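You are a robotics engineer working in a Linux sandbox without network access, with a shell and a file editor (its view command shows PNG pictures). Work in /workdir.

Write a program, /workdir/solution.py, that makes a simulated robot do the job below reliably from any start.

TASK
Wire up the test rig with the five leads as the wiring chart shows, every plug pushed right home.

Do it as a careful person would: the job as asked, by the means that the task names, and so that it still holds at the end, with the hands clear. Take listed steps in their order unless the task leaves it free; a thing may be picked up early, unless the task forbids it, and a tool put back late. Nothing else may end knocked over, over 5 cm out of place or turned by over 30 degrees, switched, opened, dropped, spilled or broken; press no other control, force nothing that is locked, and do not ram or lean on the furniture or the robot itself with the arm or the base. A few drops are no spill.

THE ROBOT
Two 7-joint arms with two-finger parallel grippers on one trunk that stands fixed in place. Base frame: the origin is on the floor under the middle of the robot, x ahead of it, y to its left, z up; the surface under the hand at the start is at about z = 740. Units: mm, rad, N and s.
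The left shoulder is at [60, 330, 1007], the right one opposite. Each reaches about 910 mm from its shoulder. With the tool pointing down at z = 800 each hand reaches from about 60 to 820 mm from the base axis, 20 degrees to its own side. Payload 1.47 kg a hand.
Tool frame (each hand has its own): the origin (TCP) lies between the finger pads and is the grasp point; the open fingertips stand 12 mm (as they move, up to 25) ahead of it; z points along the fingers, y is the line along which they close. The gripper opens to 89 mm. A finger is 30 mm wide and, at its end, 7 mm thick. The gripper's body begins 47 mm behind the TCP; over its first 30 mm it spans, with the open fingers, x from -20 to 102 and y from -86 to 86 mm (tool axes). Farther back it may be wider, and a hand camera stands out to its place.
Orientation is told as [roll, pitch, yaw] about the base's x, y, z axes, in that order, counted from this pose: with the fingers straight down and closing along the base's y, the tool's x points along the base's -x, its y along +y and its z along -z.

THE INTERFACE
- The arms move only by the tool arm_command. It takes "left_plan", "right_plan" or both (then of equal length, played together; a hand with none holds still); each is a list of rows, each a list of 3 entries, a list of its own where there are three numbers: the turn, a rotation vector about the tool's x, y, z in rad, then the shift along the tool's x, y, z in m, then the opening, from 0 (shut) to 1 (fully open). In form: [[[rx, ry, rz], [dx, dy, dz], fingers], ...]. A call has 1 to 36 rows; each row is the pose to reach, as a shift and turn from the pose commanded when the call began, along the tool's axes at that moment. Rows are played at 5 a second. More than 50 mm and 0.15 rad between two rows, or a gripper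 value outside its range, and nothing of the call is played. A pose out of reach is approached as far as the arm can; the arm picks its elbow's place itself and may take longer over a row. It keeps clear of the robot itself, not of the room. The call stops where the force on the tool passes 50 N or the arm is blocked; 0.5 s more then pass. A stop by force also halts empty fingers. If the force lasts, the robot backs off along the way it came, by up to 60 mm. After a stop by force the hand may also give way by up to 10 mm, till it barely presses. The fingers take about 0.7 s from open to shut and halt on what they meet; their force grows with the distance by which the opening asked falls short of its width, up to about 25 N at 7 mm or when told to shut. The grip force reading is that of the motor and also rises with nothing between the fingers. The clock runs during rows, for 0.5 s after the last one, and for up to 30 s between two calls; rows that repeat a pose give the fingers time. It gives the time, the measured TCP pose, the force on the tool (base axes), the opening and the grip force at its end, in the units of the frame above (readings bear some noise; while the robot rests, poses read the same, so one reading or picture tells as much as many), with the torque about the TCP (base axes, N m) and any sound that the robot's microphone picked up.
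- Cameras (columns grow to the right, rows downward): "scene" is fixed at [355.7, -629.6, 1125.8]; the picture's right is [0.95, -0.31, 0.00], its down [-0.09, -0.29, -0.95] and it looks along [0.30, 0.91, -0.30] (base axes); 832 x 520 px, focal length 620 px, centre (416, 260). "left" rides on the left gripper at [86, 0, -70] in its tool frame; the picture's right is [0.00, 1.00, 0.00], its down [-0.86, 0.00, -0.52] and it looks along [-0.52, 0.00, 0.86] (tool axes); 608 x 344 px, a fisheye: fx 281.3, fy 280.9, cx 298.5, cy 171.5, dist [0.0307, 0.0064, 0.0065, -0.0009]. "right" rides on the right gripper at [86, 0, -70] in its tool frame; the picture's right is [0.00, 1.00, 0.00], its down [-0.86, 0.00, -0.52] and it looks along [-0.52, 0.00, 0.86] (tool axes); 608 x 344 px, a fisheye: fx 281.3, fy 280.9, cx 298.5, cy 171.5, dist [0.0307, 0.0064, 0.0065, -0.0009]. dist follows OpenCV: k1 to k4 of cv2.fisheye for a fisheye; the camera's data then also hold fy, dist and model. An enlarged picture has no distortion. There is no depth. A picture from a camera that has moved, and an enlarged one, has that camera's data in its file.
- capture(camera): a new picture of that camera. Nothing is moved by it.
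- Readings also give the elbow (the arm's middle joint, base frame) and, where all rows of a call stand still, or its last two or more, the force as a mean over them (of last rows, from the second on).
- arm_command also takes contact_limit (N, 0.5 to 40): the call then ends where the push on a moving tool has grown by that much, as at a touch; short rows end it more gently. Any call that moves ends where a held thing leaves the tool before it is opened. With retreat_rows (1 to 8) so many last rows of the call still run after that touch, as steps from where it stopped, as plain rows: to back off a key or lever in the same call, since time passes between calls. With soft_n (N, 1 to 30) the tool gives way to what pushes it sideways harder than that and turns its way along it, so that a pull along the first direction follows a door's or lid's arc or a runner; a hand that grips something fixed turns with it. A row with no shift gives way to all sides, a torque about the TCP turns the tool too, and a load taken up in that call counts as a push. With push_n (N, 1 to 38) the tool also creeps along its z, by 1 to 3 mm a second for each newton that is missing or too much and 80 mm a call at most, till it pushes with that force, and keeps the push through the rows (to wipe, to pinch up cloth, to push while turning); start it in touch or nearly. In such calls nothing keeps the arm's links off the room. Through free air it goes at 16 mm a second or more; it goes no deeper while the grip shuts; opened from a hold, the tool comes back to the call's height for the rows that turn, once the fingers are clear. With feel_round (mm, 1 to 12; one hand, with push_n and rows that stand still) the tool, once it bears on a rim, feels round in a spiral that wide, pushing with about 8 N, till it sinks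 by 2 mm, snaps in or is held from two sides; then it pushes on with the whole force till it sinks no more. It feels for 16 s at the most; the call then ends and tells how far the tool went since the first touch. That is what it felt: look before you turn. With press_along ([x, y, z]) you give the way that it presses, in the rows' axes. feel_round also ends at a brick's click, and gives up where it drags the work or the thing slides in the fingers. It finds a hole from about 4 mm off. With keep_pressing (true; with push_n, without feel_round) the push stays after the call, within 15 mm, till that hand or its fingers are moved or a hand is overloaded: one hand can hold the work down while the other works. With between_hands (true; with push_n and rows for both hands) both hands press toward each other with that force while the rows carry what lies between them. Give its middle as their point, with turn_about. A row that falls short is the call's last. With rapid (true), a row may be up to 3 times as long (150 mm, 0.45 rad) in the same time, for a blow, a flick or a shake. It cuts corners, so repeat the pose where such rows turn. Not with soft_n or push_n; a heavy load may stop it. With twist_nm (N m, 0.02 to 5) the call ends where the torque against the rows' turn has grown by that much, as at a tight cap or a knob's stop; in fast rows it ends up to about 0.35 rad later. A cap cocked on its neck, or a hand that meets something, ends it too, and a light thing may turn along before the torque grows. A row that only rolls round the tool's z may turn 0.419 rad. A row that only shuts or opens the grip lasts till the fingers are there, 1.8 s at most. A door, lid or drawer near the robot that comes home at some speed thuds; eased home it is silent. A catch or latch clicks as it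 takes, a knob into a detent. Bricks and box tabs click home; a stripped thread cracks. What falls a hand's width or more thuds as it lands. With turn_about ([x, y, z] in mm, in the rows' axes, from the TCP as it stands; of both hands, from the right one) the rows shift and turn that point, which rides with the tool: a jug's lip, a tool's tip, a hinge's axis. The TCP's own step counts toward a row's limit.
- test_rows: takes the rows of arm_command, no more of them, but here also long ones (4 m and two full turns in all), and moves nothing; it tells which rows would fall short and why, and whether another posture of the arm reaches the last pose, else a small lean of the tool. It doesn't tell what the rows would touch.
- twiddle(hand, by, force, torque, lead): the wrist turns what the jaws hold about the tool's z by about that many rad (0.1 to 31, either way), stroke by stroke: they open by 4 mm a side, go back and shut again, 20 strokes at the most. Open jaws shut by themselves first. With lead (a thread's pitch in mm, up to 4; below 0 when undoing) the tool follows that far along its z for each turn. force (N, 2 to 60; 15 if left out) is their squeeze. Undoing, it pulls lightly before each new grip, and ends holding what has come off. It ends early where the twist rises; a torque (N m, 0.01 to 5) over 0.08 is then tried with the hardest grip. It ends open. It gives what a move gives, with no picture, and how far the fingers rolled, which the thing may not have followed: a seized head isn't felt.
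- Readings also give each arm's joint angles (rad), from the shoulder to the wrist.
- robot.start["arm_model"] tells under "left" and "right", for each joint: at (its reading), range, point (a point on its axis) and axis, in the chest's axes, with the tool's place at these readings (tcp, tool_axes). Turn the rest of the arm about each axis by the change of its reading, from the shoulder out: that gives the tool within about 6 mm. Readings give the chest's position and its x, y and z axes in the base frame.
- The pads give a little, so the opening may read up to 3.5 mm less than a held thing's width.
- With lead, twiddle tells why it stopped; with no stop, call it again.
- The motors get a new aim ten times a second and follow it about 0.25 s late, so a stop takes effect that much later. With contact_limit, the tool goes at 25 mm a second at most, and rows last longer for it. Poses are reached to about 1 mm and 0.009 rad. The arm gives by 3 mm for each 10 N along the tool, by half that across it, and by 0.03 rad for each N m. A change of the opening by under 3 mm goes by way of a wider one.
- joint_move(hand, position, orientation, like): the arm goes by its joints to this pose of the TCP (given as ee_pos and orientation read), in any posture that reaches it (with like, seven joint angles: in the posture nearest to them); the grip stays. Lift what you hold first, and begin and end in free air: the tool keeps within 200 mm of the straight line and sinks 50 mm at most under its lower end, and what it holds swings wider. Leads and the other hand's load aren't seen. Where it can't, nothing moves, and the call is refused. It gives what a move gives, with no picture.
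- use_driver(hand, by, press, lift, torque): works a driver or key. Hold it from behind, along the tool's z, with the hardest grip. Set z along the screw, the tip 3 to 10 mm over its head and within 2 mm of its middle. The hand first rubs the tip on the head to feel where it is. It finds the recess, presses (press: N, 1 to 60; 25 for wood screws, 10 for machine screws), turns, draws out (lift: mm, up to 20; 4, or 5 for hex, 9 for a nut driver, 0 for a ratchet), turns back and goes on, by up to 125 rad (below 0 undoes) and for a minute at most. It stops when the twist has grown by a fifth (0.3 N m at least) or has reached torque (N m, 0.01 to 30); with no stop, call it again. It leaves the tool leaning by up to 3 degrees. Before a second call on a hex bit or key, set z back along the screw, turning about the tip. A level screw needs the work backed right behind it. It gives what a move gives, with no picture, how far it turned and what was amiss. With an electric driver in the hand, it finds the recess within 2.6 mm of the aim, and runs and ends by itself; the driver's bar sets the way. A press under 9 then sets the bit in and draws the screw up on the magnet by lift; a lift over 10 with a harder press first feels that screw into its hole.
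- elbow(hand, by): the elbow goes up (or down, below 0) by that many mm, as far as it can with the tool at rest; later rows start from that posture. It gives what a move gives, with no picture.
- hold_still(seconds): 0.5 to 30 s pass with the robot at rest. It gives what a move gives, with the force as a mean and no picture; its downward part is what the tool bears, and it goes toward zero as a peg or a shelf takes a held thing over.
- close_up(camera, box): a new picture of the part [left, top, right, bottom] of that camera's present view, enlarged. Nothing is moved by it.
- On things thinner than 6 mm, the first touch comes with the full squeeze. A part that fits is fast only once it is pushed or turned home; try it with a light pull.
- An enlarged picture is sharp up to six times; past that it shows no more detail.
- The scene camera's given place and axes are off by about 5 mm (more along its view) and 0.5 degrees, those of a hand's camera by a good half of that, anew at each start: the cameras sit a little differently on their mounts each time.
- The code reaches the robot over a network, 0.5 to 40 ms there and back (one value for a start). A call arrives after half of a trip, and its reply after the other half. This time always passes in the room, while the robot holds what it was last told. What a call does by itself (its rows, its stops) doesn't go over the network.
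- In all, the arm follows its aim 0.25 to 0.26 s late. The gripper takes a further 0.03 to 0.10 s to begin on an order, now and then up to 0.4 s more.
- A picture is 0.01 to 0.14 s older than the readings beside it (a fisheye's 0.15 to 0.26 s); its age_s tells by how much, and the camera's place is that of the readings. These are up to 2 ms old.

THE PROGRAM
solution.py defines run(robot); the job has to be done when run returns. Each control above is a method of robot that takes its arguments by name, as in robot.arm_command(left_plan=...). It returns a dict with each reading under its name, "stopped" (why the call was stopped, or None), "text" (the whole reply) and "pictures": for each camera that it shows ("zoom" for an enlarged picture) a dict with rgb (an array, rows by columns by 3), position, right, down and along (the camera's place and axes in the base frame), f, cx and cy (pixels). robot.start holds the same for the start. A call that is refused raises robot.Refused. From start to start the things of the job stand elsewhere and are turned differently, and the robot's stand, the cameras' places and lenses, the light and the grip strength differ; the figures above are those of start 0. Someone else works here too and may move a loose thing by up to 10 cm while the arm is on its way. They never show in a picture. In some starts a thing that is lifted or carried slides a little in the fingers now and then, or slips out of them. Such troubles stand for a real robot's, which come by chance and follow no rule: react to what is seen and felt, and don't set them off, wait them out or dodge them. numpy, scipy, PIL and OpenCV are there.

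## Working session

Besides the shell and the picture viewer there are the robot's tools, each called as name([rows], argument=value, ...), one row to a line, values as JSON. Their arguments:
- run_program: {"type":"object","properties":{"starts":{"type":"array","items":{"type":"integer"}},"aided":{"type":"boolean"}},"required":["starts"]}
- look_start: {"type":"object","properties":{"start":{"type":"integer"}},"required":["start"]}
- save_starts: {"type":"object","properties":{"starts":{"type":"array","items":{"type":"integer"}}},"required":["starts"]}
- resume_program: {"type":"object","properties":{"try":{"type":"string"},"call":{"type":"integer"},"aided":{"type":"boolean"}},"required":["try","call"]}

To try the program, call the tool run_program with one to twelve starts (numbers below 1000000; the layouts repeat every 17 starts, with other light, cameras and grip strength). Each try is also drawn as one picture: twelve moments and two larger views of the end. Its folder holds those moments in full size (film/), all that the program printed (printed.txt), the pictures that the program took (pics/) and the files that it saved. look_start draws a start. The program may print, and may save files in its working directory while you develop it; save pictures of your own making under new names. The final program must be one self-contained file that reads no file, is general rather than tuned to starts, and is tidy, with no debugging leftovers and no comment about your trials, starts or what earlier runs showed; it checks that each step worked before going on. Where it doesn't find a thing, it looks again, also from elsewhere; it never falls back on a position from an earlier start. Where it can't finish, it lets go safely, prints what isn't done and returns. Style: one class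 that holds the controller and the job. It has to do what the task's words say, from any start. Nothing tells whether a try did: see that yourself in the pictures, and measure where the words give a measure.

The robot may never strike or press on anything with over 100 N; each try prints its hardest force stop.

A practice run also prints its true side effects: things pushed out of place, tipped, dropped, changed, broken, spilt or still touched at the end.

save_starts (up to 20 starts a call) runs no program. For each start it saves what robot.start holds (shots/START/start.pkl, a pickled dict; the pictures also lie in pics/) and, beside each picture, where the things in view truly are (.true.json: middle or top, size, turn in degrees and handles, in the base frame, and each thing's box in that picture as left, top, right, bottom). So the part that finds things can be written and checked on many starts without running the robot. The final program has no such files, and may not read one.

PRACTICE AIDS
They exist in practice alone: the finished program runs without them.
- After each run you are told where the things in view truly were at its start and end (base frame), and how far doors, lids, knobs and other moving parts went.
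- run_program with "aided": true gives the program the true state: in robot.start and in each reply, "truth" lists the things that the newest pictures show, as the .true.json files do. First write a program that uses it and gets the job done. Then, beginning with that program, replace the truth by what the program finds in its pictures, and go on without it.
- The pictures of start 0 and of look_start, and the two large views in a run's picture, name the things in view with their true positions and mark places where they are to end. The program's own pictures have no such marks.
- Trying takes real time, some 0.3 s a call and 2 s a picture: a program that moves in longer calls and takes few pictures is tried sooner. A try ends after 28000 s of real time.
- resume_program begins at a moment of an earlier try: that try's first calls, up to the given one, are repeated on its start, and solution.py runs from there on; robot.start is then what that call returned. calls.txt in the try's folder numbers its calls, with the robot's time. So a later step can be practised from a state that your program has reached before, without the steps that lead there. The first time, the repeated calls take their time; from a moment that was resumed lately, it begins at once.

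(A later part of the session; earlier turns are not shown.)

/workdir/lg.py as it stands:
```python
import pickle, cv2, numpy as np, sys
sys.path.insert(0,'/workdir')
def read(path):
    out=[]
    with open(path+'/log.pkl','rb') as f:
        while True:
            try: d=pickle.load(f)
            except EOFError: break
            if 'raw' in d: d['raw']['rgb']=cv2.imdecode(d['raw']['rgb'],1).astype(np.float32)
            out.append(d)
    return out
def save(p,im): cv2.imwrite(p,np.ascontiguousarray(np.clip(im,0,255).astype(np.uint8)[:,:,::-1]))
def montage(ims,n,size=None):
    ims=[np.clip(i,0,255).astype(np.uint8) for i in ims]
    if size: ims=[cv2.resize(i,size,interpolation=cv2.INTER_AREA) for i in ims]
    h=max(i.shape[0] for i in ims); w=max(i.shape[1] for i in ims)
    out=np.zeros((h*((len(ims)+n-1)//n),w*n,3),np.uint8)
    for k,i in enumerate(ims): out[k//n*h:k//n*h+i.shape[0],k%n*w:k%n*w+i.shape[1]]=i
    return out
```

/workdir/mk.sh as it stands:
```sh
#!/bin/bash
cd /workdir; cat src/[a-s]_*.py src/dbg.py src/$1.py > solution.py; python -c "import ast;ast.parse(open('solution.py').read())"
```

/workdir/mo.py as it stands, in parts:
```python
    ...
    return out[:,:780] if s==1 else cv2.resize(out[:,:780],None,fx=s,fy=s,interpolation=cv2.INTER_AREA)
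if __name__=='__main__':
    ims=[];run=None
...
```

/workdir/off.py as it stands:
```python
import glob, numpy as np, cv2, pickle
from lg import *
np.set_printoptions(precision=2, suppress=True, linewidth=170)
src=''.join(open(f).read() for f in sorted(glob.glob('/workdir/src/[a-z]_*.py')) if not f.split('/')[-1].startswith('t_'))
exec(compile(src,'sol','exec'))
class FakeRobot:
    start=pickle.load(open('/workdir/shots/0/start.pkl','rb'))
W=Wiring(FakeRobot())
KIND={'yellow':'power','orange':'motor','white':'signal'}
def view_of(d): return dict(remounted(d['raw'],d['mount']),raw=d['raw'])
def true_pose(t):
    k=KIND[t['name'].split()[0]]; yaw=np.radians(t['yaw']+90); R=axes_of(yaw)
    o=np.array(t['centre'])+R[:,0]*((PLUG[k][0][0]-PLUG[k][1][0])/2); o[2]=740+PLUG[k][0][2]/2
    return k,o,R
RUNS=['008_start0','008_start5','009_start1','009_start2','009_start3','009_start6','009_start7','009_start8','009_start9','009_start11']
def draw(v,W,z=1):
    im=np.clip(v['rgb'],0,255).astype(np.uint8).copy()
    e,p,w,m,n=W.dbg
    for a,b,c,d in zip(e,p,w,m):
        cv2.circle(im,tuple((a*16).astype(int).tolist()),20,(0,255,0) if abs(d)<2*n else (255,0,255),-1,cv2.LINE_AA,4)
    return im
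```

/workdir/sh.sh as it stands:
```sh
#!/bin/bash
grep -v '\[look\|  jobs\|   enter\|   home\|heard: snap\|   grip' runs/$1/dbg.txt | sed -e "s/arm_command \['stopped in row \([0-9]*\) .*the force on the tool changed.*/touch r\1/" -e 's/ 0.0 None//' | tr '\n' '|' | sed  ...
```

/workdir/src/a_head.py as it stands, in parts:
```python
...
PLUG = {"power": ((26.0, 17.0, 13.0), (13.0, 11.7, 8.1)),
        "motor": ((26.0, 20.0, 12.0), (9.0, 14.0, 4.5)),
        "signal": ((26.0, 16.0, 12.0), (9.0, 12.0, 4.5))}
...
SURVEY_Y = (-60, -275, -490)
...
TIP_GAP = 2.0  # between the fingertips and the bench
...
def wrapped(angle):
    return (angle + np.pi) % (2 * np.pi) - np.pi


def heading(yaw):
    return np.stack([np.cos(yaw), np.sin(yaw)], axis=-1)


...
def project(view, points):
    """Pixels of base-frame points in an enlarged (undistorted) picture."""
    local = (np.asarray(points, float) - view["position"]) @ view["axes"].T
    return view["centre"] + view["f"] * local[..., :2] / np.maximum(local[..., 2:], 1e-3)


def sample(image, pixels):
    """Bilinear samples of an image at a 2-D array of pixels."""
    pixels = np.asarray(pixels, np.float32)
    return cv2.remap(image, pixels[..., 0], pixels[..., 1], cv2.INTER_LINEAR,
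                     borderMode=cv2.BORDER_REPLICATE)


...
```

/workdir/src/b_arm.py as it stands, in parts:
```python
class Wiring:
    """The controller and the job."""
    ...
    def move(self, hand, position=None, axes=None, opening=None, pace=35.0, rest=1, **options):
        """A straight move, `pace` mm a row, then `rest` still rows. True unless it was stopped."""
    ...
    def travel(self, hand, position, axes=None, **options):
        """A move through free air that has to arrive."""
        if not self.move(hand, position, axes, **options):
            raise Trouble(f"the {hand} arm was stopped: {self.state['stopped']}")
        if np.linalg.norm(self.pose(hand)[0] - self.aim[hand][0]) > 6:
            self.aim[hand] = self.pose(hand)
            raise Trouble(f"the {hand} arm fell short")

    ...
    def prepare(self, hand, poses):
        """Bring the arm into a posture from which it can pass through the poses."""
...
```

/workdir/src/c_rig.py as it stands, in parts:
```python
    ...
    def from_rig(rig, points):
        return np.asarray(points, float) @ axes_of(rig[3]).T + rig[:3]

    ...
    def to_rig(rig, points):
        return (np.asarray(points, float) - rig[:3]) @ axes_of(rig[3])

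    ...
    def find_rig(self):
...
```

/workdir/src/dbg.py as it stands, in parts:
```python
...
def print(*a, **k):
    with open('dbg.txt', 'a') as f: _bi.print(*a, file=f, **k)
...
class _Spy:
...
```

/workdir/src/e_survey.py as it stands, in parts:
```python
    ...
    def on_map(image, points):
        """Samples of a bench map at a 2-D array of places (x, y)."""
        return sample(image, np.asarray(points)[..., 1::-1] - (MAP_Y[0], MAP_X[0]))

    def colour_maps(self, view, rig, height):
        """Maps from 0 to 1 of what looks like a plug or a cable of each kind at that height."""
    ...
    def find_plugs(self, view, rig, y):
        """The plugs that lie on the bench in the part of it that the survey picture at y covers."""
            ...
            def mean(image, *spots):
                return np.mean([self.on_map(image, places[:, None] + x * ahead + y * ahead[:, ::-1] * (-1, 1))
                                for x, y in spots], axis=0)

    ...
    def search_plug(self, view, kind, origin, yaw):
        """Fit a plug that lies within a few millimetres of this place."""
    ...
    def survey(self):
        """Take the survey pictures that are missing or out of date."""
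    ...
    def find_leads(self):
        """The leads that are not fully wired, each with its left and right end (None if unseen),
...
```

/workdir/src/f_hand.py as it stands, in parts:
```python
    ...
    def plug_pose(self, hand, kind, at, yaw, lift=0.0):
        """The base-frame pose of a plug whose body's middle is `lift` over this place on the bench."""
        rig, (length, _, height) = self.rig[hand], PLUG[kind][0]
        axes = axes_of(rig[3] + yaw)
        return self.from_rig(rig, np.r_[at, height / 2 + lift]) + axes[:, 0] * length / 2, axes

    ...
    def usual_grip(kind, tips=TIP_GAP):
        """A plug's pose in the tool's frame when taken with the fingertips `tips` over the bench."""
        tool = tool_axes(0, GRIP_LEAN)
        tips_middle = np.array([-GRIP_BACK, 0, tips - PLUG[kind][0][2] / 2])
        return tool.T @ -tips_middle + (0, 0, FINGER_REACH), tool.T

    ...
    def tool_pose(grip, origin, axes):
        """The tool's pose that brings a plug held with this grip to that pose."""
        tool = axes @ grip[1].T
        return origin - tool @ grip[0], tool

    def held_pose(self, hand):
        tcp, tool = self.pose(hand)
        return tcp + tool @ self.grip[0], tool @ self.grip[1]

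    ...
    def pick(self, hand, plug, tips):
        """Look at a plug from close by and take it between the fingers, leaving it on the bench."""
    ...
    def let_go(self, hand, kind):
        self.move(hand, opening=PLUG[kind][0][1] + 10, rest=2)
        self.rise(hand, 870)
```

View /workdir/runs/012_start0/film.png

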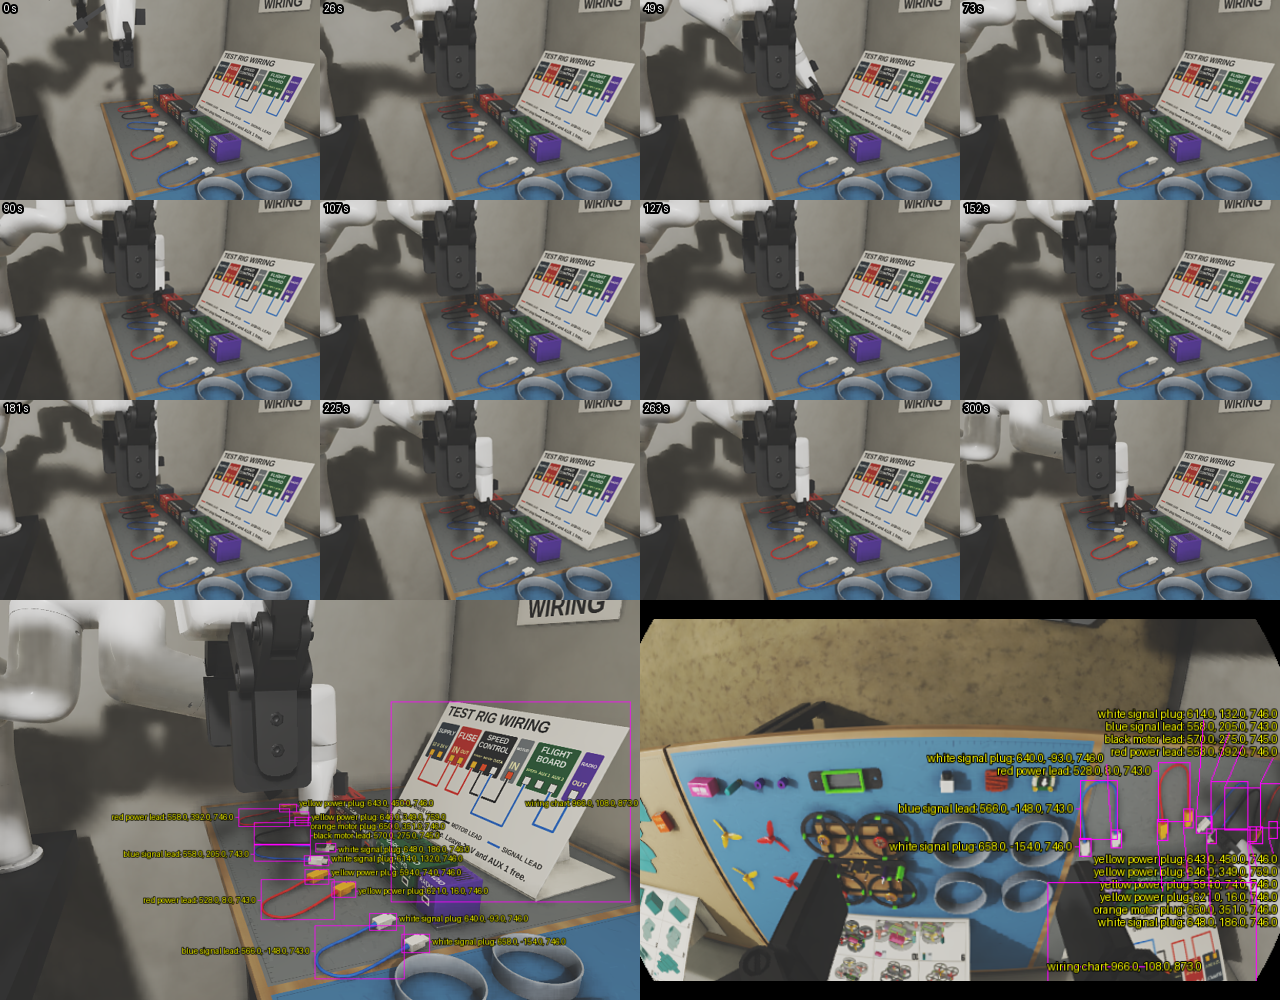

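```bash
cd /workdir; grep -h 'Trying again' runs/015_*/dbg.txt | sort | uniq -c; grep -h '      >' runs/015_*/dbg.txt | sed -e 's/.*\[//' | cut -c1-80 | sed -e 's/row [0-9]*/row N/' | sort | uniq -c; grep -h '   grip' runs/015_*/dbg.txt | awk '{print}' | python -c "
import sys,re,numpy as np
R=np.array([[float(x) for x in re.findall(r'-?\d+\.\d*(?:e-?\d+)?',l)] for l in sys.stdin])
np.set_printoptions(precision=2,suppress=True)
print(len(R)); print(R[(np.abs(R[:,:3]).max(1)>1.5)|(np.abs(R[:,3:6]).max(1)>4)|(R[:,6]<0.8)])"; ./sh.sh 015_start6 200 | head -24; python -c "import mujoco" 
```

```text
      3 Trying again: a motor plug is not where it was seen
      4 Trying again: a power plug is not where it was seen
      7 Trying again: a signal plug is not where it was seen
      4 Trying again: the fingers met something beside a motor plug
      9 Trying again: the fingers met something beside a power plug
      3 Trying again: the fingers met something beside a signal plug
      2 Trying again: the left arm fell short
      1 Trying again: the left arm was stopped: stopped in row 4 (left hand): the force on the tool passed its limit at 50 N (the readings are from after the stop); the commanded pose is now the measured one
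      1 Trying again: the left arm was stopped: stopped in row 4 (left hand): the held thing left the tool; the commanded pose is now the measured one
      1 Trying again: the motor plug left the fingers
      2 'heard: pop']
     69 'heard: snap']
     85 'stopped in row N (left hand): the force on the tool changed by as much as was a
      1 'stopped in row N (left hand): the force on the tool passed its limit at 50 N (t
      1 'stopped in row N (left hand): the held thing left the tool; the commanded pose 
      7 'stopped in row N (right hand): the force on the tool changed by as much as was 
70
[[  1.09   0.35   0.58   0.84   4.44   0.31   0.93]
 [ -1.73   0.89   0.43   0.33  -0.29  -0.01   1.  ]
 [  1.32  -0.18   0.36   1.11   1.16  -0.18   0.78]
 [  0.36  -0.2    0.2    0.5    4.05   0.25   0.96]
 [  1.71   0.2   -0.02  -0.25   1.09   0.1    1.  ]
 [ -0.75   0.18   0.06   0.64 -13.72  -0.25   1.  ]
 [ -0.45  -0.17   0.12  -1.13   4.98   0.27   0.92]
 [  1.13   0.26   0.75   0.38   6.9   -0.42   0.95]
 [  0.9    0.08  -1.36  -0.92  -2.08   0.33   0.71]
 [  0.91   0.22   0.04  -0.15   6.9   -0.58   0.87]]
t 101.9 s(-87,-477,11)(-74,-540,11) s(-43,-136,2)(-41,-198,1)<m p(-124,-368,11)(-111,-430,11) p(-120,-8,24)(-95,-62,29) m(-97,-121,-14)(-129,-184,-20)<p| MOVE right signal [ -75. -541.] -> RADIO OUT
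t 141.7 s(-43,-136,2)(-41,-198,1)<m p(-124,-367,11)(-111,-430,11) p(-120,-8,24)(-95,-62,29) m(-97,-121,-14)(-129,-184,-20)<p s(-82,-479,35)(W)| MOVE left signal [ -82. -480.] -> AUX 2
t 178.7 s(-43,-136,2)(-41,-198,1)<m p(-124,-367,11)(-111,-430,11) p(-120,-8,24)(-95,-62,29) m(-97,-121,-14)(-129,-184,-20)<p| MOVE left power [-96. -62.] -> [-115. -70.]
t 211.6 s(-44,-135,2)(-41,-198,1)<m p(-124,-367,11)(-111,-430,11) p(-130,-18,12)(-113,-71,10) m(-106,-118,-20)(-129,-184,-20)<p| MOVE left power [-130. -19.] -> [-115. -10.]
t 236.7 s(-44,-135,2)(-41,-198,1) p(-110,-9,-1)(-104,-74,3) p(-124,-367,11)(-111,-430,11) m(-104,-117,-30)(-129,-184,-20)<s<p| MOVE left power [-125. -368.] -> [-155. -330.]
t 274.9 p(-154,-331,0)(-153,-405,-10) p(-110,-9,-1)(-104,-74,3) s(-44,-135,2)(-41,-198,1)<m m(-104,-117,-30)(-131,-180,-31)<p| MOVE left power [-111. -10.] -> [-55. 10.]
t 307.2 p(-154,-331,0)(-153,-405,-10) p(-52,8,-7)(-81,-81,-24) s(-43,-136,2)(-41,-198,1) m(-141,-167,-55)(-131,-180,-31)<p<s| MOVE left power [-81. -81.] -> FUSE IN| > 317.4 170 touch r6|Trying again:
t 342.4 s(-44,-135,2)(-41,-199,2)<m p(-52,8,-7)(-81,-80,-24) m(-93,-113,-52)(-141,-166,-55)<p p(-155,-331,0)(?)| MOVE left power [-53. 9.] -> [-175. 10.]| > 369.7 191 touch r8
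t 374.9 p(-166,13,7)(-135,-48,3) s(-43,-136,2)(-41,-199,2)<m m(-94,-113,-45)(-141,-166,-55)<p p(-155,-331,0)(?)| MOVE left power [-166. 13.] -> [-195. 10.]
t 399.6 s(-44,-135,2)(-41,-199,2)<m p(-181,17,17)(-141,-45,9) m(-94,-113,-43)(-141,-166,-55)<p p(-155,-331,0)(?)| MOVE left power [-142. -46.] -> [-55. -30.]| > 411.4 213 touch r7| > 420.3 218 touch r
t 425.7 s(-44,-136,2)(-41,-199,2)<m p(-145,62,63)(-52,-32,17) m(-94,-110,-40)(-141,-166,-55)<p p(-155,-331,0)(?)| MOVE left power [-52. -32.] -> [-93.49 -51.78] 0.0 [-126.6 -181.52]
t 459.4 s(-43,-136,3)(-41,-199,1)<m p(-136,1,29)(-91,-53,25) m(-99,-108,-39)(-144,-161,-42)<p p(-155,-331,0)(?)| MOVE left power [-91. -54.] -> [-195. -150.]| > 480.7 249 touch r8
t 493.3 p(-149,-31,24)(-193,-147,-7)<m s(-44,-135,2)(-41,-199,2)<m m(-109,-105,-29)(-146,-158,-37) p(-155,-331,0)(?)| MOVE left motor [-146. -159.] -> [ -95. -250.]| > 504.1 260 touch r7
t 525.4 m(-120,-123,27)(-96,-248,-12) s(-41,-135,1)(-40,-199,3) p(-155,-331,0)(?) p(-184,-135,56)(?)| MOVE left motor [-120. -124.] -> [ -95. -170.]|Trying again: a motor plug is not where it was seen
t 562.2 m(-120,-123,26)(-95,-248,-12) s(-41,-135,1)(-40,-199,3) p(-154,-331,0)(?) p(-185,-135,56)(?)| MOVE left motor [ -96. -249.] -> [ -95. -250.]
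t 591.4 s(-40,-135,2)(-41,-199,3)<m m(-120,-125,32)(-94,-249,-7)<p p(-186,-141,62)(-155,-331,0)| MOVE left power [-155. -331.] -> [-195. -210.]| > 611.4 308 touch r8
t 629.6 p(-205,-134,82)(-186,-155,33)<p s(-41,-135,2)(-40,-199,2)<m m(-122,-126,38)(-93,-249,-2)<p<p p(-193,-210,-1)(-217,-324,-32)| MOVE left power [-206. -135.] -> [-115. -50.] 0.4778411735188956 No
t 674.6 p(-205,-134,82)(-186,-150,32) s(-41,-135,1)(-41,-199,3)<m m(-122,-126,38)(-93,-250,-2)<p p(-193,-210,0)(?)| MOVE left power [-206. -135.] -> [-115. -50.] 0.48178669548739617 None| > 685.0 339 
t 720.5 p(-206,-134,82)(-186,-150,31) s(-41,-135,1)(-40,-199,1)<m m(-123,-126,38)(-93,-250,-1)<p p(-192,-210,0)(?)| MOVE left motor [ -93. -250.] -> [-115. -290.]
t 749.1 p(-204,-138,86)(-184,-151,44)<p s(-41,-135,2)(-40,-199,2) p(-187,-216,-4)(-217,-324,-32) m(-122,-126,46)(?)| MOVE left power [-218. -324.] -> [ -75. -270.]| > 777.1 378 touch r7
t 804.2 p(-152,-226,50)(-81,-267,48) p(-205,-138,86)(-185,-153,37)<m s(-41,-135,1)(-40,-199,1)<m m(-123,-126,44)(-109,-291,-17)<p| MOVE left power [-153. -226.] -> FUSE OUT
t 838.9 p(-205,-137,86)(-184,-151,42)<m m(-122,-126,44)(-109,-291,-17) s(-41,-135,2)(-40,-199,1)<m p(W)(-68,-250,-36)| MOVE left power [ -69. -250.] -> POWER
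t 884.1 p(-205,-138,86)(-184,-151,41)<m m(-122,-127,44)(-109,-291,-17) s(-41,-135,1)(?)| MOVE left motor [-123. -127.] -> [-155. -230.]|Trying again: a motor plug is not where it was seen
t 935.5 p(-205,-138,86)(-184,-151,41)<m m(-122,-127,44)(-109,-292,-17) s(-41,-135,1)(-41,-199,2)<m| MOVE left motor [-110. -292.] -> [-135. -290.]
```

```bash
cd /workdir; grep -B7 -A3 'held thing left the tool; the commanded pose is now the measured one$\|left the fingers' runs/015_*/dbg.txt | cut -c1-190 | sed 's/runs.015_//'; grep -B6 -m1 'fell short' runs/015_start5/dbg.txt | cut -c1-150; tail -5 runs/015_start5/calls.txt | cut -c1-200; python mo.py 015_start6 102 342.4 015_start5 105 015_start3 104
```

```text
start6/dbg.txt-      > 1152.5 545 arm_command ['stopped in row 6 (left hand): the force on the tool changed by as much as was asked; the c']
start6/dbg.txt-Trying again: the fingers met something beside a power plug
start6/dbg.txt-t 1168.7 s(-35,-135,5)(?) p(-188,-166,35)(?) m(-154,-196,28)(?)
start6/dbg.txt-  jobs []
start6/dbg.txt- MOVE left signal [ -35. -136.] -> [-69.52 -45.49] 0.0 [-60.   0.]
start6/dbg.txt-   [look 113 pick call 558 ]
start6/dbg.txt-      > 1189.3 562 arm_command ['stopped in row 4 (left hand): the held thing left the tool; the commanded pose is now the ']
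start6/dbg.txt:Trying again: the left arm was stopped: stopped in row 4 (left hand): the held thing left the tool; the commanded pose is now the measured one
start6/dbg.txt-t 1214.2 p(-211,-152,86)(-190,-166,34) s(-227,-105,108)(?) m(-155,-201,25)(?)
start6/dbg.txt-  jobs [(6.3, '12 V', 1)]
start6/dbg.txt- MOVE left power [-212. -152.] -> [-115.  -50.] 0.5043446196613885 None
--
start6/dbg.txt-      > 1448.3 689 arm_command ['heard: snap']
start6/dbg.txt-   home [-0.35  0.08  0.16] [-11.1   5.2   5.7] True
start6/dbg.txt-t 1458.4 s(-142,-144,82)(-18,-221,45) p(-201,-219,128)(-176,-218,77) m(-56,-242,19)(W)
start6/dbg.txt-  jobs [(-96.7, 'MOTOR', 1), (7.5, '12 V', 1), (8.7, 'DATA', 1)]
start6/dbg.txt- MOVE left motor [ -57. -242.] -> MOTOR 0.0 None
start6/dbg.txt-   [look 140 pick call 699 ]
start6/dbg.txt-      > 1468.0 701 arm_command ['stopped in row 7 (left hand): the force on the tool changed by as much as was asked; the c']
start6/dbg.txt:Trying again: the motor plug left the fingers
start6/dbg.txt-t 1491.3 s(-139,-146,81)(-22,-231,39) p(-201,-219,128)(-176,-218,77)<s m(-56,-236,31)(W)
start6/dbg.txt-  jobs [(-96.8, 'MOTOR', 1), (8.5, 'DATA', 1), (14.3, '12 V', 2)]
start6/dbg.txt- MOVE left motor [ -57. -236.] -> MOTOR 0.0 None
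   [look 86 pick call 466 ]
      > 911.4 472 arm_command ['stopped in row 8 (right hand): the force on the tool changed by as much as was asked; the ']
t 921.2 s(-155,-389,-1)(-161,-461,-9) p(-67,-495,22)(-54,-589,0)
  jobs [(12.6, 'AUX 2', 2), (14.5, 'FUSE OUT', 1)]
 MOVE right power [ -55. -590.] -> [ -55. -590.] 0.0 None
   [look 88 pick call 484 ]
Trying again: the left arm fell short
491 945.8 s arm_command
492 946.9 s arm_command
493 947.6 s arm_command
494 950.4 s arm_command
495 954.2 s arm_command
```

View /workdir/tmp/mo.png

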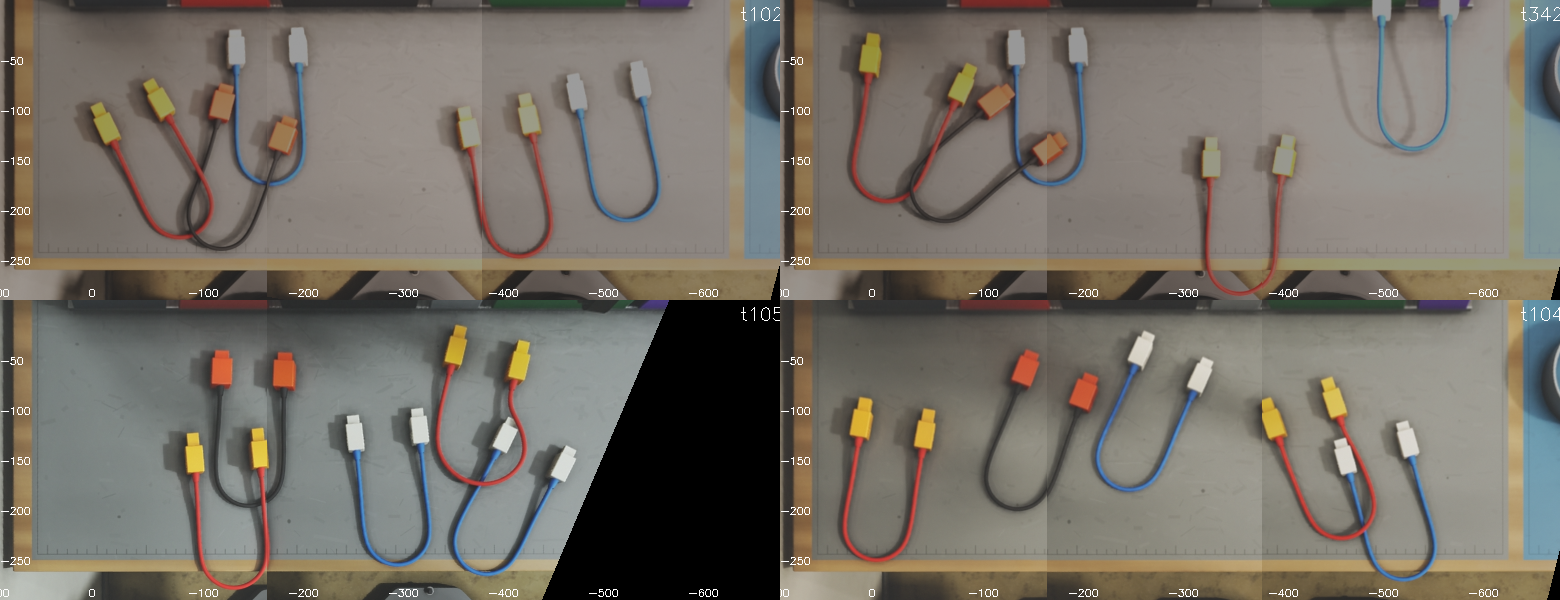

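```bash
cd /workdir; cat > src/t_e3.py <<'EOF'

def run(robot):
    spy = _Spy(robot); w = Wiring(spy); spy.owner = w
    w.find_rig(); h = 'left'; rig = w.rig[h]
    def tr(kind):
        col = {'power': 'yellow', 'motor': 'orange', 'signal': 'white'}[kind]
        T = robot.capture(camera='scene')['truth'] + robot.capture(camera='left')['truth']
        me = w.held_pose(h)[0] - (6, 0, 0)
        c = [t for t in T if col in t['name'] and 20 < np.linalg.norm(np.array(t['centre']) - me) < 290 and abs(t['centre'][1] - me[1]) < 150]
        if not c: return '?'
        t = min(c, key=lambda t: np.linalg.norm(np.array(t['centre']) - me))
        return f"{(np.array(t['centre']) - (me[0], me[1], 740)).round()}y{t['yaw'] + 90:.0f}t{t['tilt']}"
    def leads():
        w.pictures.clear(); w.survey(); L = w.find_leads()
        print('t', w.state['t'], ' '.join(l['kind'][0] + ''.join('(?)' if not e else '(%d,%d,%d)' % (*e['at'], np.degrees(e['yaw'])) for e in l['ends']) for l in L))
        return [l for l in L if all(l['ends'])]
    L = leads()
    mid = sorted([l for l in L if -470 < l['ends'][0]['at'][1] < -80], key=lambda l: -l['ends'][0]['at'][1])
    for k, l in enumerate(mid):
        p = l['ends'][k % 2]; kind = p['kind']; w.grip = w.usual_grip(kind)
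        P = lambda at, yaw, lift: w.tool_pose(w.grip, *w.plug_pose(h, kind, np.array(at, float), yaw, lift))
        goal = (-195, p['at'][1])
        w.prepare(h, [P(p['at'], p['yaw'], 110), P(p['at'], p['yaw'], 0), P(goal, 0, 25)])
        w.pick(h, p, TIP_GAP)
        w.travel(h, *P(p['at'], p['yaw'], 25), pace=20, rest=0)
        w.travel(h, *P(goal, 0, 25), pace=20)
        w.move(h, *P(goal, 0, 0.5), pace=10, contact_limit=3); print('shove', kind, k % 2, tr(kind)); w.let_go(h, kind)
    L = leads()
    mid = sorted([l for l in L if -470 < l['ends'][0]['at'][1] < -80], key=lambda l: -l['ends'][0]['at'][1])
    for k, l in enumerate(mid):
        side = k % 2; s = -1 if side == 0 else 1
        p, q = l['ends'][side], l['ends'][1 - side]; kind = p['kind']; w.grip = w.usual_grip(kind)
        P = lambda at, yaw, lift: w.tool_pose(w.grip, *w.plug_pose(h, kind, np.array(at, float), yaw, lift))
        y = -290 - s * 55
        top = q['at'] + (85, -s * 25)
        w.prepare(h, [P(p['at'], p['yaw'], 110), P(p['at'], p['yaw'], 0), P(top, 0, 305), P((-10, y), 0, 305), P((-40, y), 0, 28)])
        w.pick(h, p, TIP_GAP)
        w.travel(h, *P(p['at'], p['yaw'], 30), pace=20, rest=0)
        w.travel(h, *P(top, 0, 230), pace=25, rest=1); print(kind, side, 'lift', tr(kind))
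        w.travel(h, *P(top, 0, 305), pace=25, rest=0)
        for hx, dy in ((-10, 70), (-50, 70), (-10, 0), (-10, 110), (-10, 70)):
            w.travel(h, *P((hx, y + s * dy), 0, 305), pace=25, rest=4); a = tr(kind)
            w.travel(h, *P((hx, y + s * dy), 0, 230), pace=20, rest=0)
            w.travel(h, *P((-48, y), 0, 70), pace=20, rest=1); b = tr(kind)
            w.travel(h, *P((-40, y), 0, 28), pace=15, rest=1)
            print(kind, side, hx, dy, 'hang', a, '| 70', b, '| 28', tr(kind))
            w.travel(h, *P((-10, y + s * 70), 0, 305), pace=25, rest=0)
        w.travel(h, *P((-40, p['at'][1] + s * 70), 0, 305), pace=25, rest=2)
        w.travel(h, *P((-40, p['at'][1] + s * 70), 0, 230), pace=25, rest=0)
        w.travel(h, *P((-80, p['at'][1]), 0, 25), pace=20, rest=0)
        w.travel(h, *P((-195, p['at'][1]), 0, 25), pace=20, rest=0)
        w.move(h, *P((-195, p['at'][1]), 0, 0.5), pace=10, contact_limit=3); print('park', tr(kind)); w.let_go(h, kind)
    leads()
EOF
./mk.sh t_e3
```

```text
(no output)
```

run_program(starts=[4], aided=true)

```text
start 4: the program crashed; ended at 298 s after 230 calls; force stops 0; side effects: none; picture: runs/016_start4/film.png
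truly, at the start (base frame, mm): red power lead middle [371.0, 320.0, 743.0]; yellow power plug middle [446.0, 377.0, 746.0], turned -73.0 degrees; yellow power plug middle [465.0, 316.0, 746.0], turned -73.0 degrees; red power lead middle [448.0, -1.0, 743.0]; yellow power plug middle [540.0, 17.0, 746.0], turned -99.0 degrees; yellow power plug middle [530.0, -46.0, 746.0], turned -99.0 degrees; black motor lead middle [413.0, 201.0, 743.0]; orange motor plug middle [477.0, 266.0, 746.0], turned -65.0 degrees; orange motor plug middle [504.0, 208.0, 746.0], turned -65.0 degrees; blue signal lead middle [441.0, 119.0, 743.0]; white signal plug middle [523.0, 159.0, 746.0], turned -85.0 degrees; white signal plug middle [529.0, 95.0, 746.0], turned -85.0 degrees; blue signal lead middle [360.0, -95.0, 743.0]; white signal plug middle [450.0, -79.0, 746.0], turned -100.0 degrees; white signal plug middle [439.0, -142.0, 746.0], turned -100.0 degrees; flight controller middle [418.0, -310.0, 744.0], turned 0.0 degrees
truly, at the end (base frame, mm): red power lead middle [371.0, 320.0, 743.0]; yellow power plug middle [446.0, 377.0, 746.0], turned -73.0 degrees; yellow power plug middle [465.0, 316.0, 746.0], turned -73.0 degrees; red power lead middle [341.0, -25.0, 743.0]; yellow power plug middle [415.0, 14.0, 746.0], turned -87.0 degrees; yellow power plug middle [440.0, -32.0, 746.0], turned -80.0 degrees; black motor lead middle [363.0, 203.0, 743.0]; orange motor plug middle [429.0, 275.0, 747.0], turned -67.0 degrees; orange motor plug middle [461.0, 173.0, 746.0], turned -86.0 degrees; blue signal lead middle [390.0, 173.0, 750.0]; white signal plug middle [496.0, 160.0, 748.0], turned -117.0 degrees; white signal plug middle [403.0, 73.0, 747.0], turned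 -144.0 degrees; blue signal lead middle [360.0, -95.0, 743.0]; white signal plug middle [450.0, -79.0, 746.0], turned -100.0 degrees; white signal plug middle [439.0, -142.0, 746.0], turned -100.0 degrees; drone camera middle [415.0, -460.0, 751.0], turned 180.0 degrees
Traceback (most recent call last):
  File "solution.py", line 1278, in run
    w.pick(h, p, TIP_GAP)
    ~~~~~~^^^^^^^^^^^^^^^
  File "solution.py", line 856, in pick
    raise Trouble(f"a {kind} plug is not where it was seen")
<run_path>.Trouble: a power plug is not where it was seen
```

```bash
cd /workdir; grep -v '\[look' $(ls -d runs/* | tail -1)/dbg.txt | cut -c1-200 | sed 's/  */ /g'
```

```text
t 73.8 s(-154,-488,-10)(-165,-552,-9) p(-160,-36,17)(-141,-97,17) p(-67,-392,-8)(-77,-455,-8) s(-82,-252,5)(-75,-316,5) m(-127,-146,25)(-100,-204,25)
shove motor 0 [ 1. -55. 6.]y6t90
 > 105.5 52 arm_command ['stopped in row 4 (left hand): the force on the tool changed by as much as was asked; the c']
shove signal 1 [38. 58. 6.]y-10t90
shove power 0 [ 31. -50. 6.]y10t90
t 137.2 s(-154,-488,-10)(-165,-552,-9) p(-160,-36,17)(-141,-97,16) s(-158,-258,-11)(-194,-319,-10) p(-191,-390,6)(-164,-444,10) m(-196,-148,0)(-192,-204,5)
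motor 0 lift [-74. -33. 19.]y251t20
motor 0 -10 70 hang [-118. 32. 72.]y197t6 | 70 [ -1. -87. 9.]y-15t90 | 28 [ -9. -85. 6.]y-11t90
motor 0 -50 70 hang [-72. -16. 65.]y211t11 | 70 [-78. -95. 9.]y-49t90 | 28 [-83. -94. 6.]y-46t89
motor 0 -10 0 hang [-78. -36. 69.]y215t14 | 70 [-21. -51. 10.]y-3t90 | 28 [-20. -56. 6.]y0t90
motor 0 -10 110 hang [-87. -4. 65.]y207t6 | 70 [ -45. -119. 9.]y-44t90 | 28 [ -53. -117. 6.]y-40t90
motor 0 -10 70 hang [-82. -9. 64.]y210t7 | 70 [-41. -93. 7.]y-32t90 | 28 [-48. -92. 6.]y-29t90
 > 215.6 110 arm_command ['stopped in row 4 (left hand): the force on the tool changed by as much as was asked; the c']
park [ 63. -89. 6.]y-6t90
signal 1 lift [-83. 27. 18.]y101t17
signal 1 -10 70 hang [-104. 14. 70.]y151t7 | 70 [-52. 92. 9.]y36t90 | 28 [-56. 93. 6.]y33t90
signal 1 -50 70 hang [-66. 12. 63.]y148t12 | 70 [-72. 91. 9.]y45t90 | 28 [-77. 89. 6.]y43t90
signal 1 -10 0 hang [-79. 38. 69.]y145t14 | 70 [-20. 55. 9.]y5t90 | 28 [-21. 54. 6.]y2t90
signal 1 -10 110 hang [-88. 5. 62.]y153t6 | 70 [-46. 113. 9.]y43t90 | 28 [-54. 112. 6.]y40t90
signal 1 -10 70 hang [-80. 7. 61.]y152t8 | 70 [-41. 89. 9.]y30t90 | 28 [-45. 87. 6.]y29t90
 > 292.2 151 arm_command ['stopped in row 4 (left hand): the force on the tool changed by as much as was asked; the c']
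park [88. 79. 8.]y-6t79
```

```bash
cd /workdir; cat > b1.py <<'EOF'
"""detector benchmark on all logged survey pictures (deduplicated)"""
from off import *
import sys, os, time
if not os.path.exists('tmp/bench.pkl') or 'new' in sys.argv:
    items=[]
    for run in sorted(glob.glob('runs/0*_start*')):
        if not os.path.exists(run+'/log.pkl') or int(run[5:8])<14: continue
        seen=set()
        with open(run+'/log.pkl','rb') as f:
            n=-1
            while True:
                try: d=pickle.load(f)
                except EOFError: break
                n+=1
                if 'survey' not in d['tag'] or not d['truth']: continue
                y=W.to_rig(d['rig'],d['raw']['tcp'])[1]; y=min(SURVEY_Y,key=lambda s:abs(s-y))
                T=[t for t in d['truth'] if 'plug' in t['name']]
                key=(y,tuple(sorted(tuple(np.round(np.array(t['centre'])/4)) for t in T if abs(W.to_rig(d['rig'],t['centre'])[1]-y)<125)))
                if key in seen: continue
                seen.add(key); items.append((run[5:],n,y,d,T))
    pickle.dump(items,open('tmp/bench.pkl','wb'))
items=pickle.load(open('tmp/bench.pkl','rb'))
def load(i):
    run,n,y,d,T=items[i]; d=dict(d,raw=dict(d['raw'],rgb=cv2.imdecode(d['raw']['rgb'],1).astype(np.float32))); return run,n,y,d,T
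def one(i):
    run,n,y,d,T=load(i); v=view_of(d); P=W.find_plugs(v,d['rig'],y); out=[]
    for t in T:
        k=KIND[t['name'].split()[0]]; c=W.to_rig(d['rig'],t['centre']); yaw=np.radians(t['yaw']+90); at=c[:2]-heading(yaw)*PLUG[k][1][0]/2
        m=[p for p in P if np.linalg.norm(p['at']-at)<6 and p['kind']==k and abs(wrapped(p['yaw']-yaw))<0.2]
        for p in m: p['ok']=1
        if c[0]>-12 or abs(np.clip(at[1],SURVEY_Y[-1],SURVEY_Y[0])-y)>108: continue
        out.append(('hit' if m else 'miss',i,k,at,np.degrees(yaw),c[2],t['tilt'],max([p['quality'] for p in m],default=0)))
    for p in P:
        if 'ok' not in p: out.append(('false',i,p['kind'],p['at'],np.degrees(p['yaw']),0,0,p['quality']))
    return out
if __name__=='__main__':
    from multiprocessing import Pool
    t0=time.time()
    with Pool(2) as p: R=sum(p.map(one,range(len(items))),[])
    pickle.dump(R,open('tmp/b1.pkl','wb'))
    print(len(items),'pictures',round(time.time()-t0),'s',{k:sum(r[0]==k for r in R) for k in('hit','miss','false')})
    print('hit quality pct',np.percentile([r[-1] for r in R if r[0]=='hit'],[0,1,5,50]),'false',np.sort([r[-1] for r in R if r[0]=='false'])[::-1][:12])
    ims=[];last=set()
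    for r in R:
        if r[0]=='miss' or (r[0]=='false' and r[-1]>1.45):
            run,n,y,d,T=load(r[1]); key=(r[0],run,r[2],tuple((r[3]/8).round()))
            if key in last: continue
            last.add(key); v=view_of(d)
            g=np.stack(np.meshgrid(np.arange(45,-45,-.6),np.arange(45,-45,-.6),indexing='ij'),-1)+r[3]
            im=sample(v['rgb'],project(v,W.from_rig(d['rig'],np.dstack([g,np.full(g.shape[:2],8)]))))
            im=np.clip(im*min(1.5,130/np.median(im)),0,255).astype(np.uint8).copy()
            cv2.putText(im,f"{r[0][0]} {r[1]} {r[2][0]} z{r[5]:.0f} t{r[6]}",(2,12),0,0.42,(255,255,255)); ims.append(im)
    if ims: save('tmp/mo.png',montage(ims[:60],10))
    print(len(ims))
EOF
python b1.py new
```

```text
321 pictures 357 s {'hit': 657, 'miss': 63, 'false': 133}
hit quality pct [1.24 1.39 1.6  1.93] false [1.93 1.93 1.93 1.91 1.91 1.88 1.87 1.87 1.85 1.85 1.84 1.84]
44
```

View /workdir/tmp/mo.png

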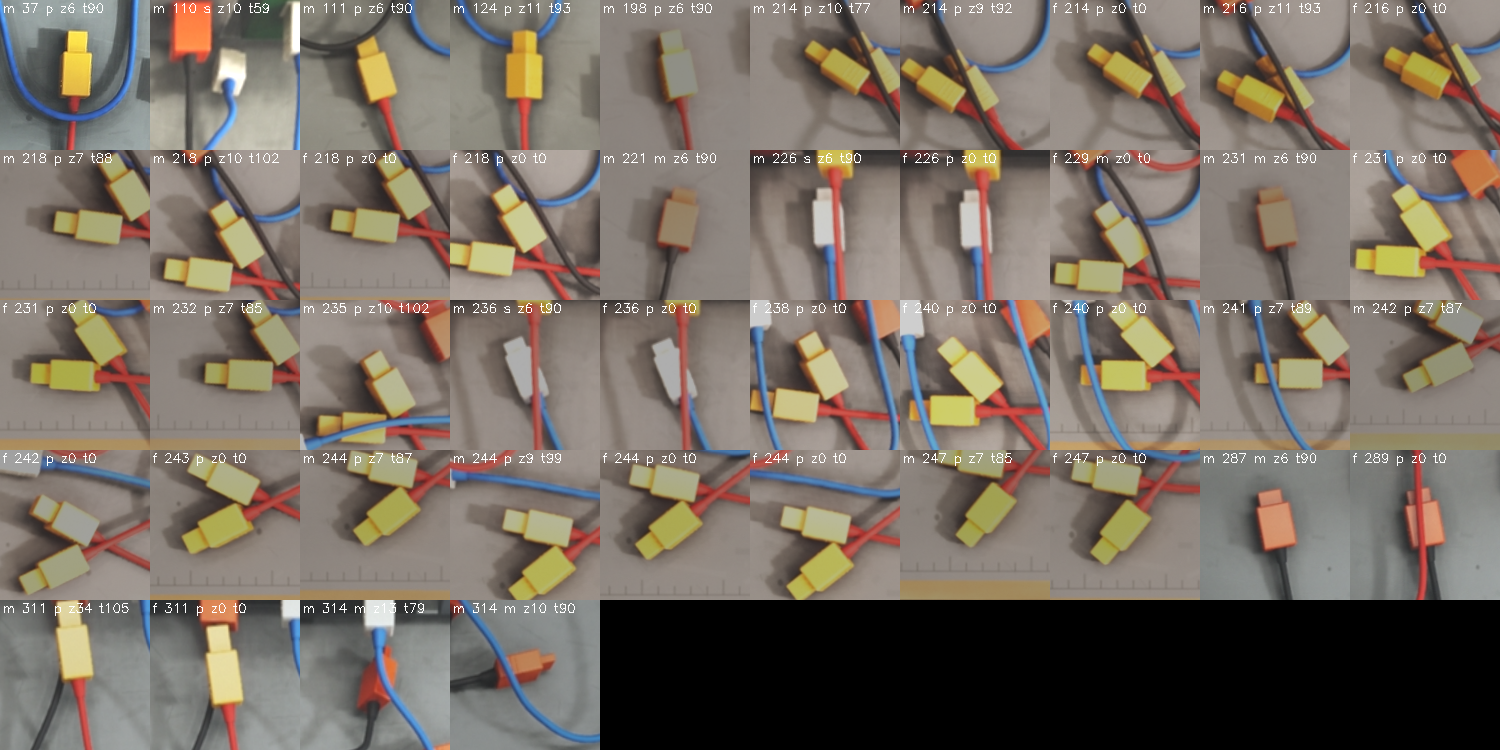

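```bash
cd /workdir; cat > b2.py <<'EOF'
from b1 import *
R=pickle.load(open('tmp/b1.pkl','rb')); ims=[]
for i in map(int,sys.argv[1:]):
    run,n,y,d,T=load(i); v=view_of(d); maps=W.colour_maps(v,d['rig'],8)
    for r in R:
        if r[1]==i and r[0]=='miss':
            g=np.stack(np.meshgrid(np.arange(45,-45,-.6),np.arange(45,-45,-.6),indexing='ij'),-1)+r[3]
            im=sample(v['rgb'],project(v,W.from_rig(d['rig'],np.dstack([g,np.full(g.shape[:2],8)]))))
            ims+= [im]+[np.dstack([W.on_map(maps[k],g)*255]*3) for k in ('white' if r[2]=='signal' else 'warm',r[2])]
            o=W.from_rig(d['rig'],np.r_[r[3]+13*heading(np.radians(r[4])),6.3])
            print(i,run,r[2],'top',im[75,75],'bench',np.median(im,axis=(0,1)),'share',W.search_plug(v,r[2],o,d['rig'][3]+np.radians(r[4]))[2])
save('tmp/mo.png',montage(ims,9))
EOF
python b2.py 37 111 124 198 221 231 287
```

```text
37 015_start0 power top [158.47 133.49  48.99] bench [77.39 83.84 80.93] share 0.5799290883970335
111 015_start3 power top [231.47 203.72 100.7 ] bench [142.47 137.31 121.53] share 0.5478440073172366
124 015_start3 power top [248.94 206.63  86.65] bench [161.25 155.95 138.01] share 0.6833333333333333
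198 015_start6 power top [254.97 254.53 237.47] bench [247.22 233.54 222.42] share 0.49409565278475054
221 015_start6 motor top [255.   222.78 175.78] bench [238.01 223.84 213.24] share 0.9143905774271821
231 015_start6 motor top [254.84 227.   180.18] bench [240.75 226.   215.1 ] share 0.8501767404522208
287 015_start8 motor top [177.58 125.4   95.53] bench [108.84 110.81 106.77] share 0.5826086956521739
```

View /workdir/tmp/mo.png

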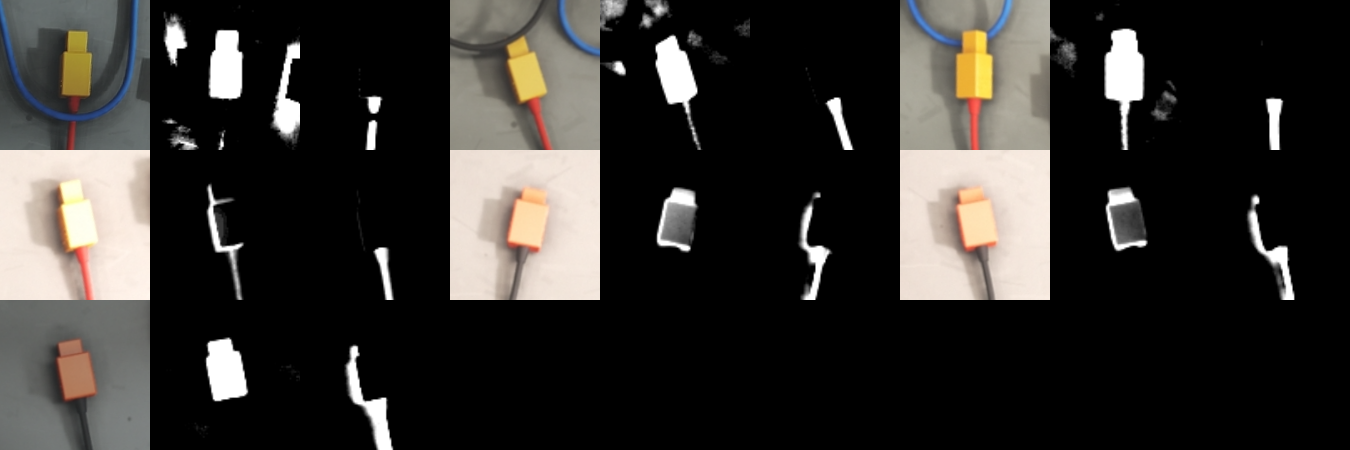

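```bash
cd /workdir; cat > b3.py <<'EOF'
from b1 import *
R=pickle.load(open('tmp/b1.pkl','rb')); ims=[]
for i in map(int,sys.argv[1:]):
    run,n,y,d,T=load(i); v=view_of(d)
    for r in R:
        if r[1]==i and r[0]=='miss':
            o=W.from_rig(d['rig'],np.r_[r[3]+13*heading(np.radians(r[4])),6.3])
            o2,ax,sh=W.search_plug(v,r[2],o,d['rig'][3]+np.radians(r[4]))
            c=project(v,o-13*ax[:,0]).astype(int); e,p,w,m,nn=W.dbg; z=4
            im=cv2.resize(np.clip(v['rgb'][c[1]-45:c[1]+45,c[0]-40:c[0]+40],0,255).astype(np.uint8),None,fx=z,fy=z,interpolation=cv2.INTER_CUBIC)
            for a,dd in zip(e,m): cv2.circle(im,tuple(((a-c+(40.5,45.5))*z).astype(int).tolist()),1,(0,255,0) if abs(dd)<2*nn else (255,0,255),-1)
            print(i,v['rgb'].shape,o2-o,sh,nn,w.mean(),np.linalg.norm(o-v['position'])/v['f']); ims.append(im)
save('tmp/mo.png',montage(ims,5))
EOF
python b3.py 37 111 124 198 287
```

```text
37 (608, 608, 3) [ 0.14  0.2  -0.01] 0.5799290883970335 0.4025406610962011 0.9987325072004524 0.7563516527405028
111 (608, 608, 3) [-1.22 -0.44 -0.  ] 0.5478440073172366 0.39645955973806113 0.9848816042510178 0.7413035183959865
124 (608, 608, 3) [0.08 1.58 0.04] 0.6833333333333333 0.4016058001000853 1.0 0.7530907219278653
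198 (608, 608, 3) [ 1.08 -3.71 -0.01] 0.49409565278475054 0.4099109294462068 0.7479935168989083 0.7719396845801031
287 (608, 608, 3) [-1.07 -0.01 -0.03] 0.5826086956521739 0.3938813110434525 1.0 0.7344659103658591
```

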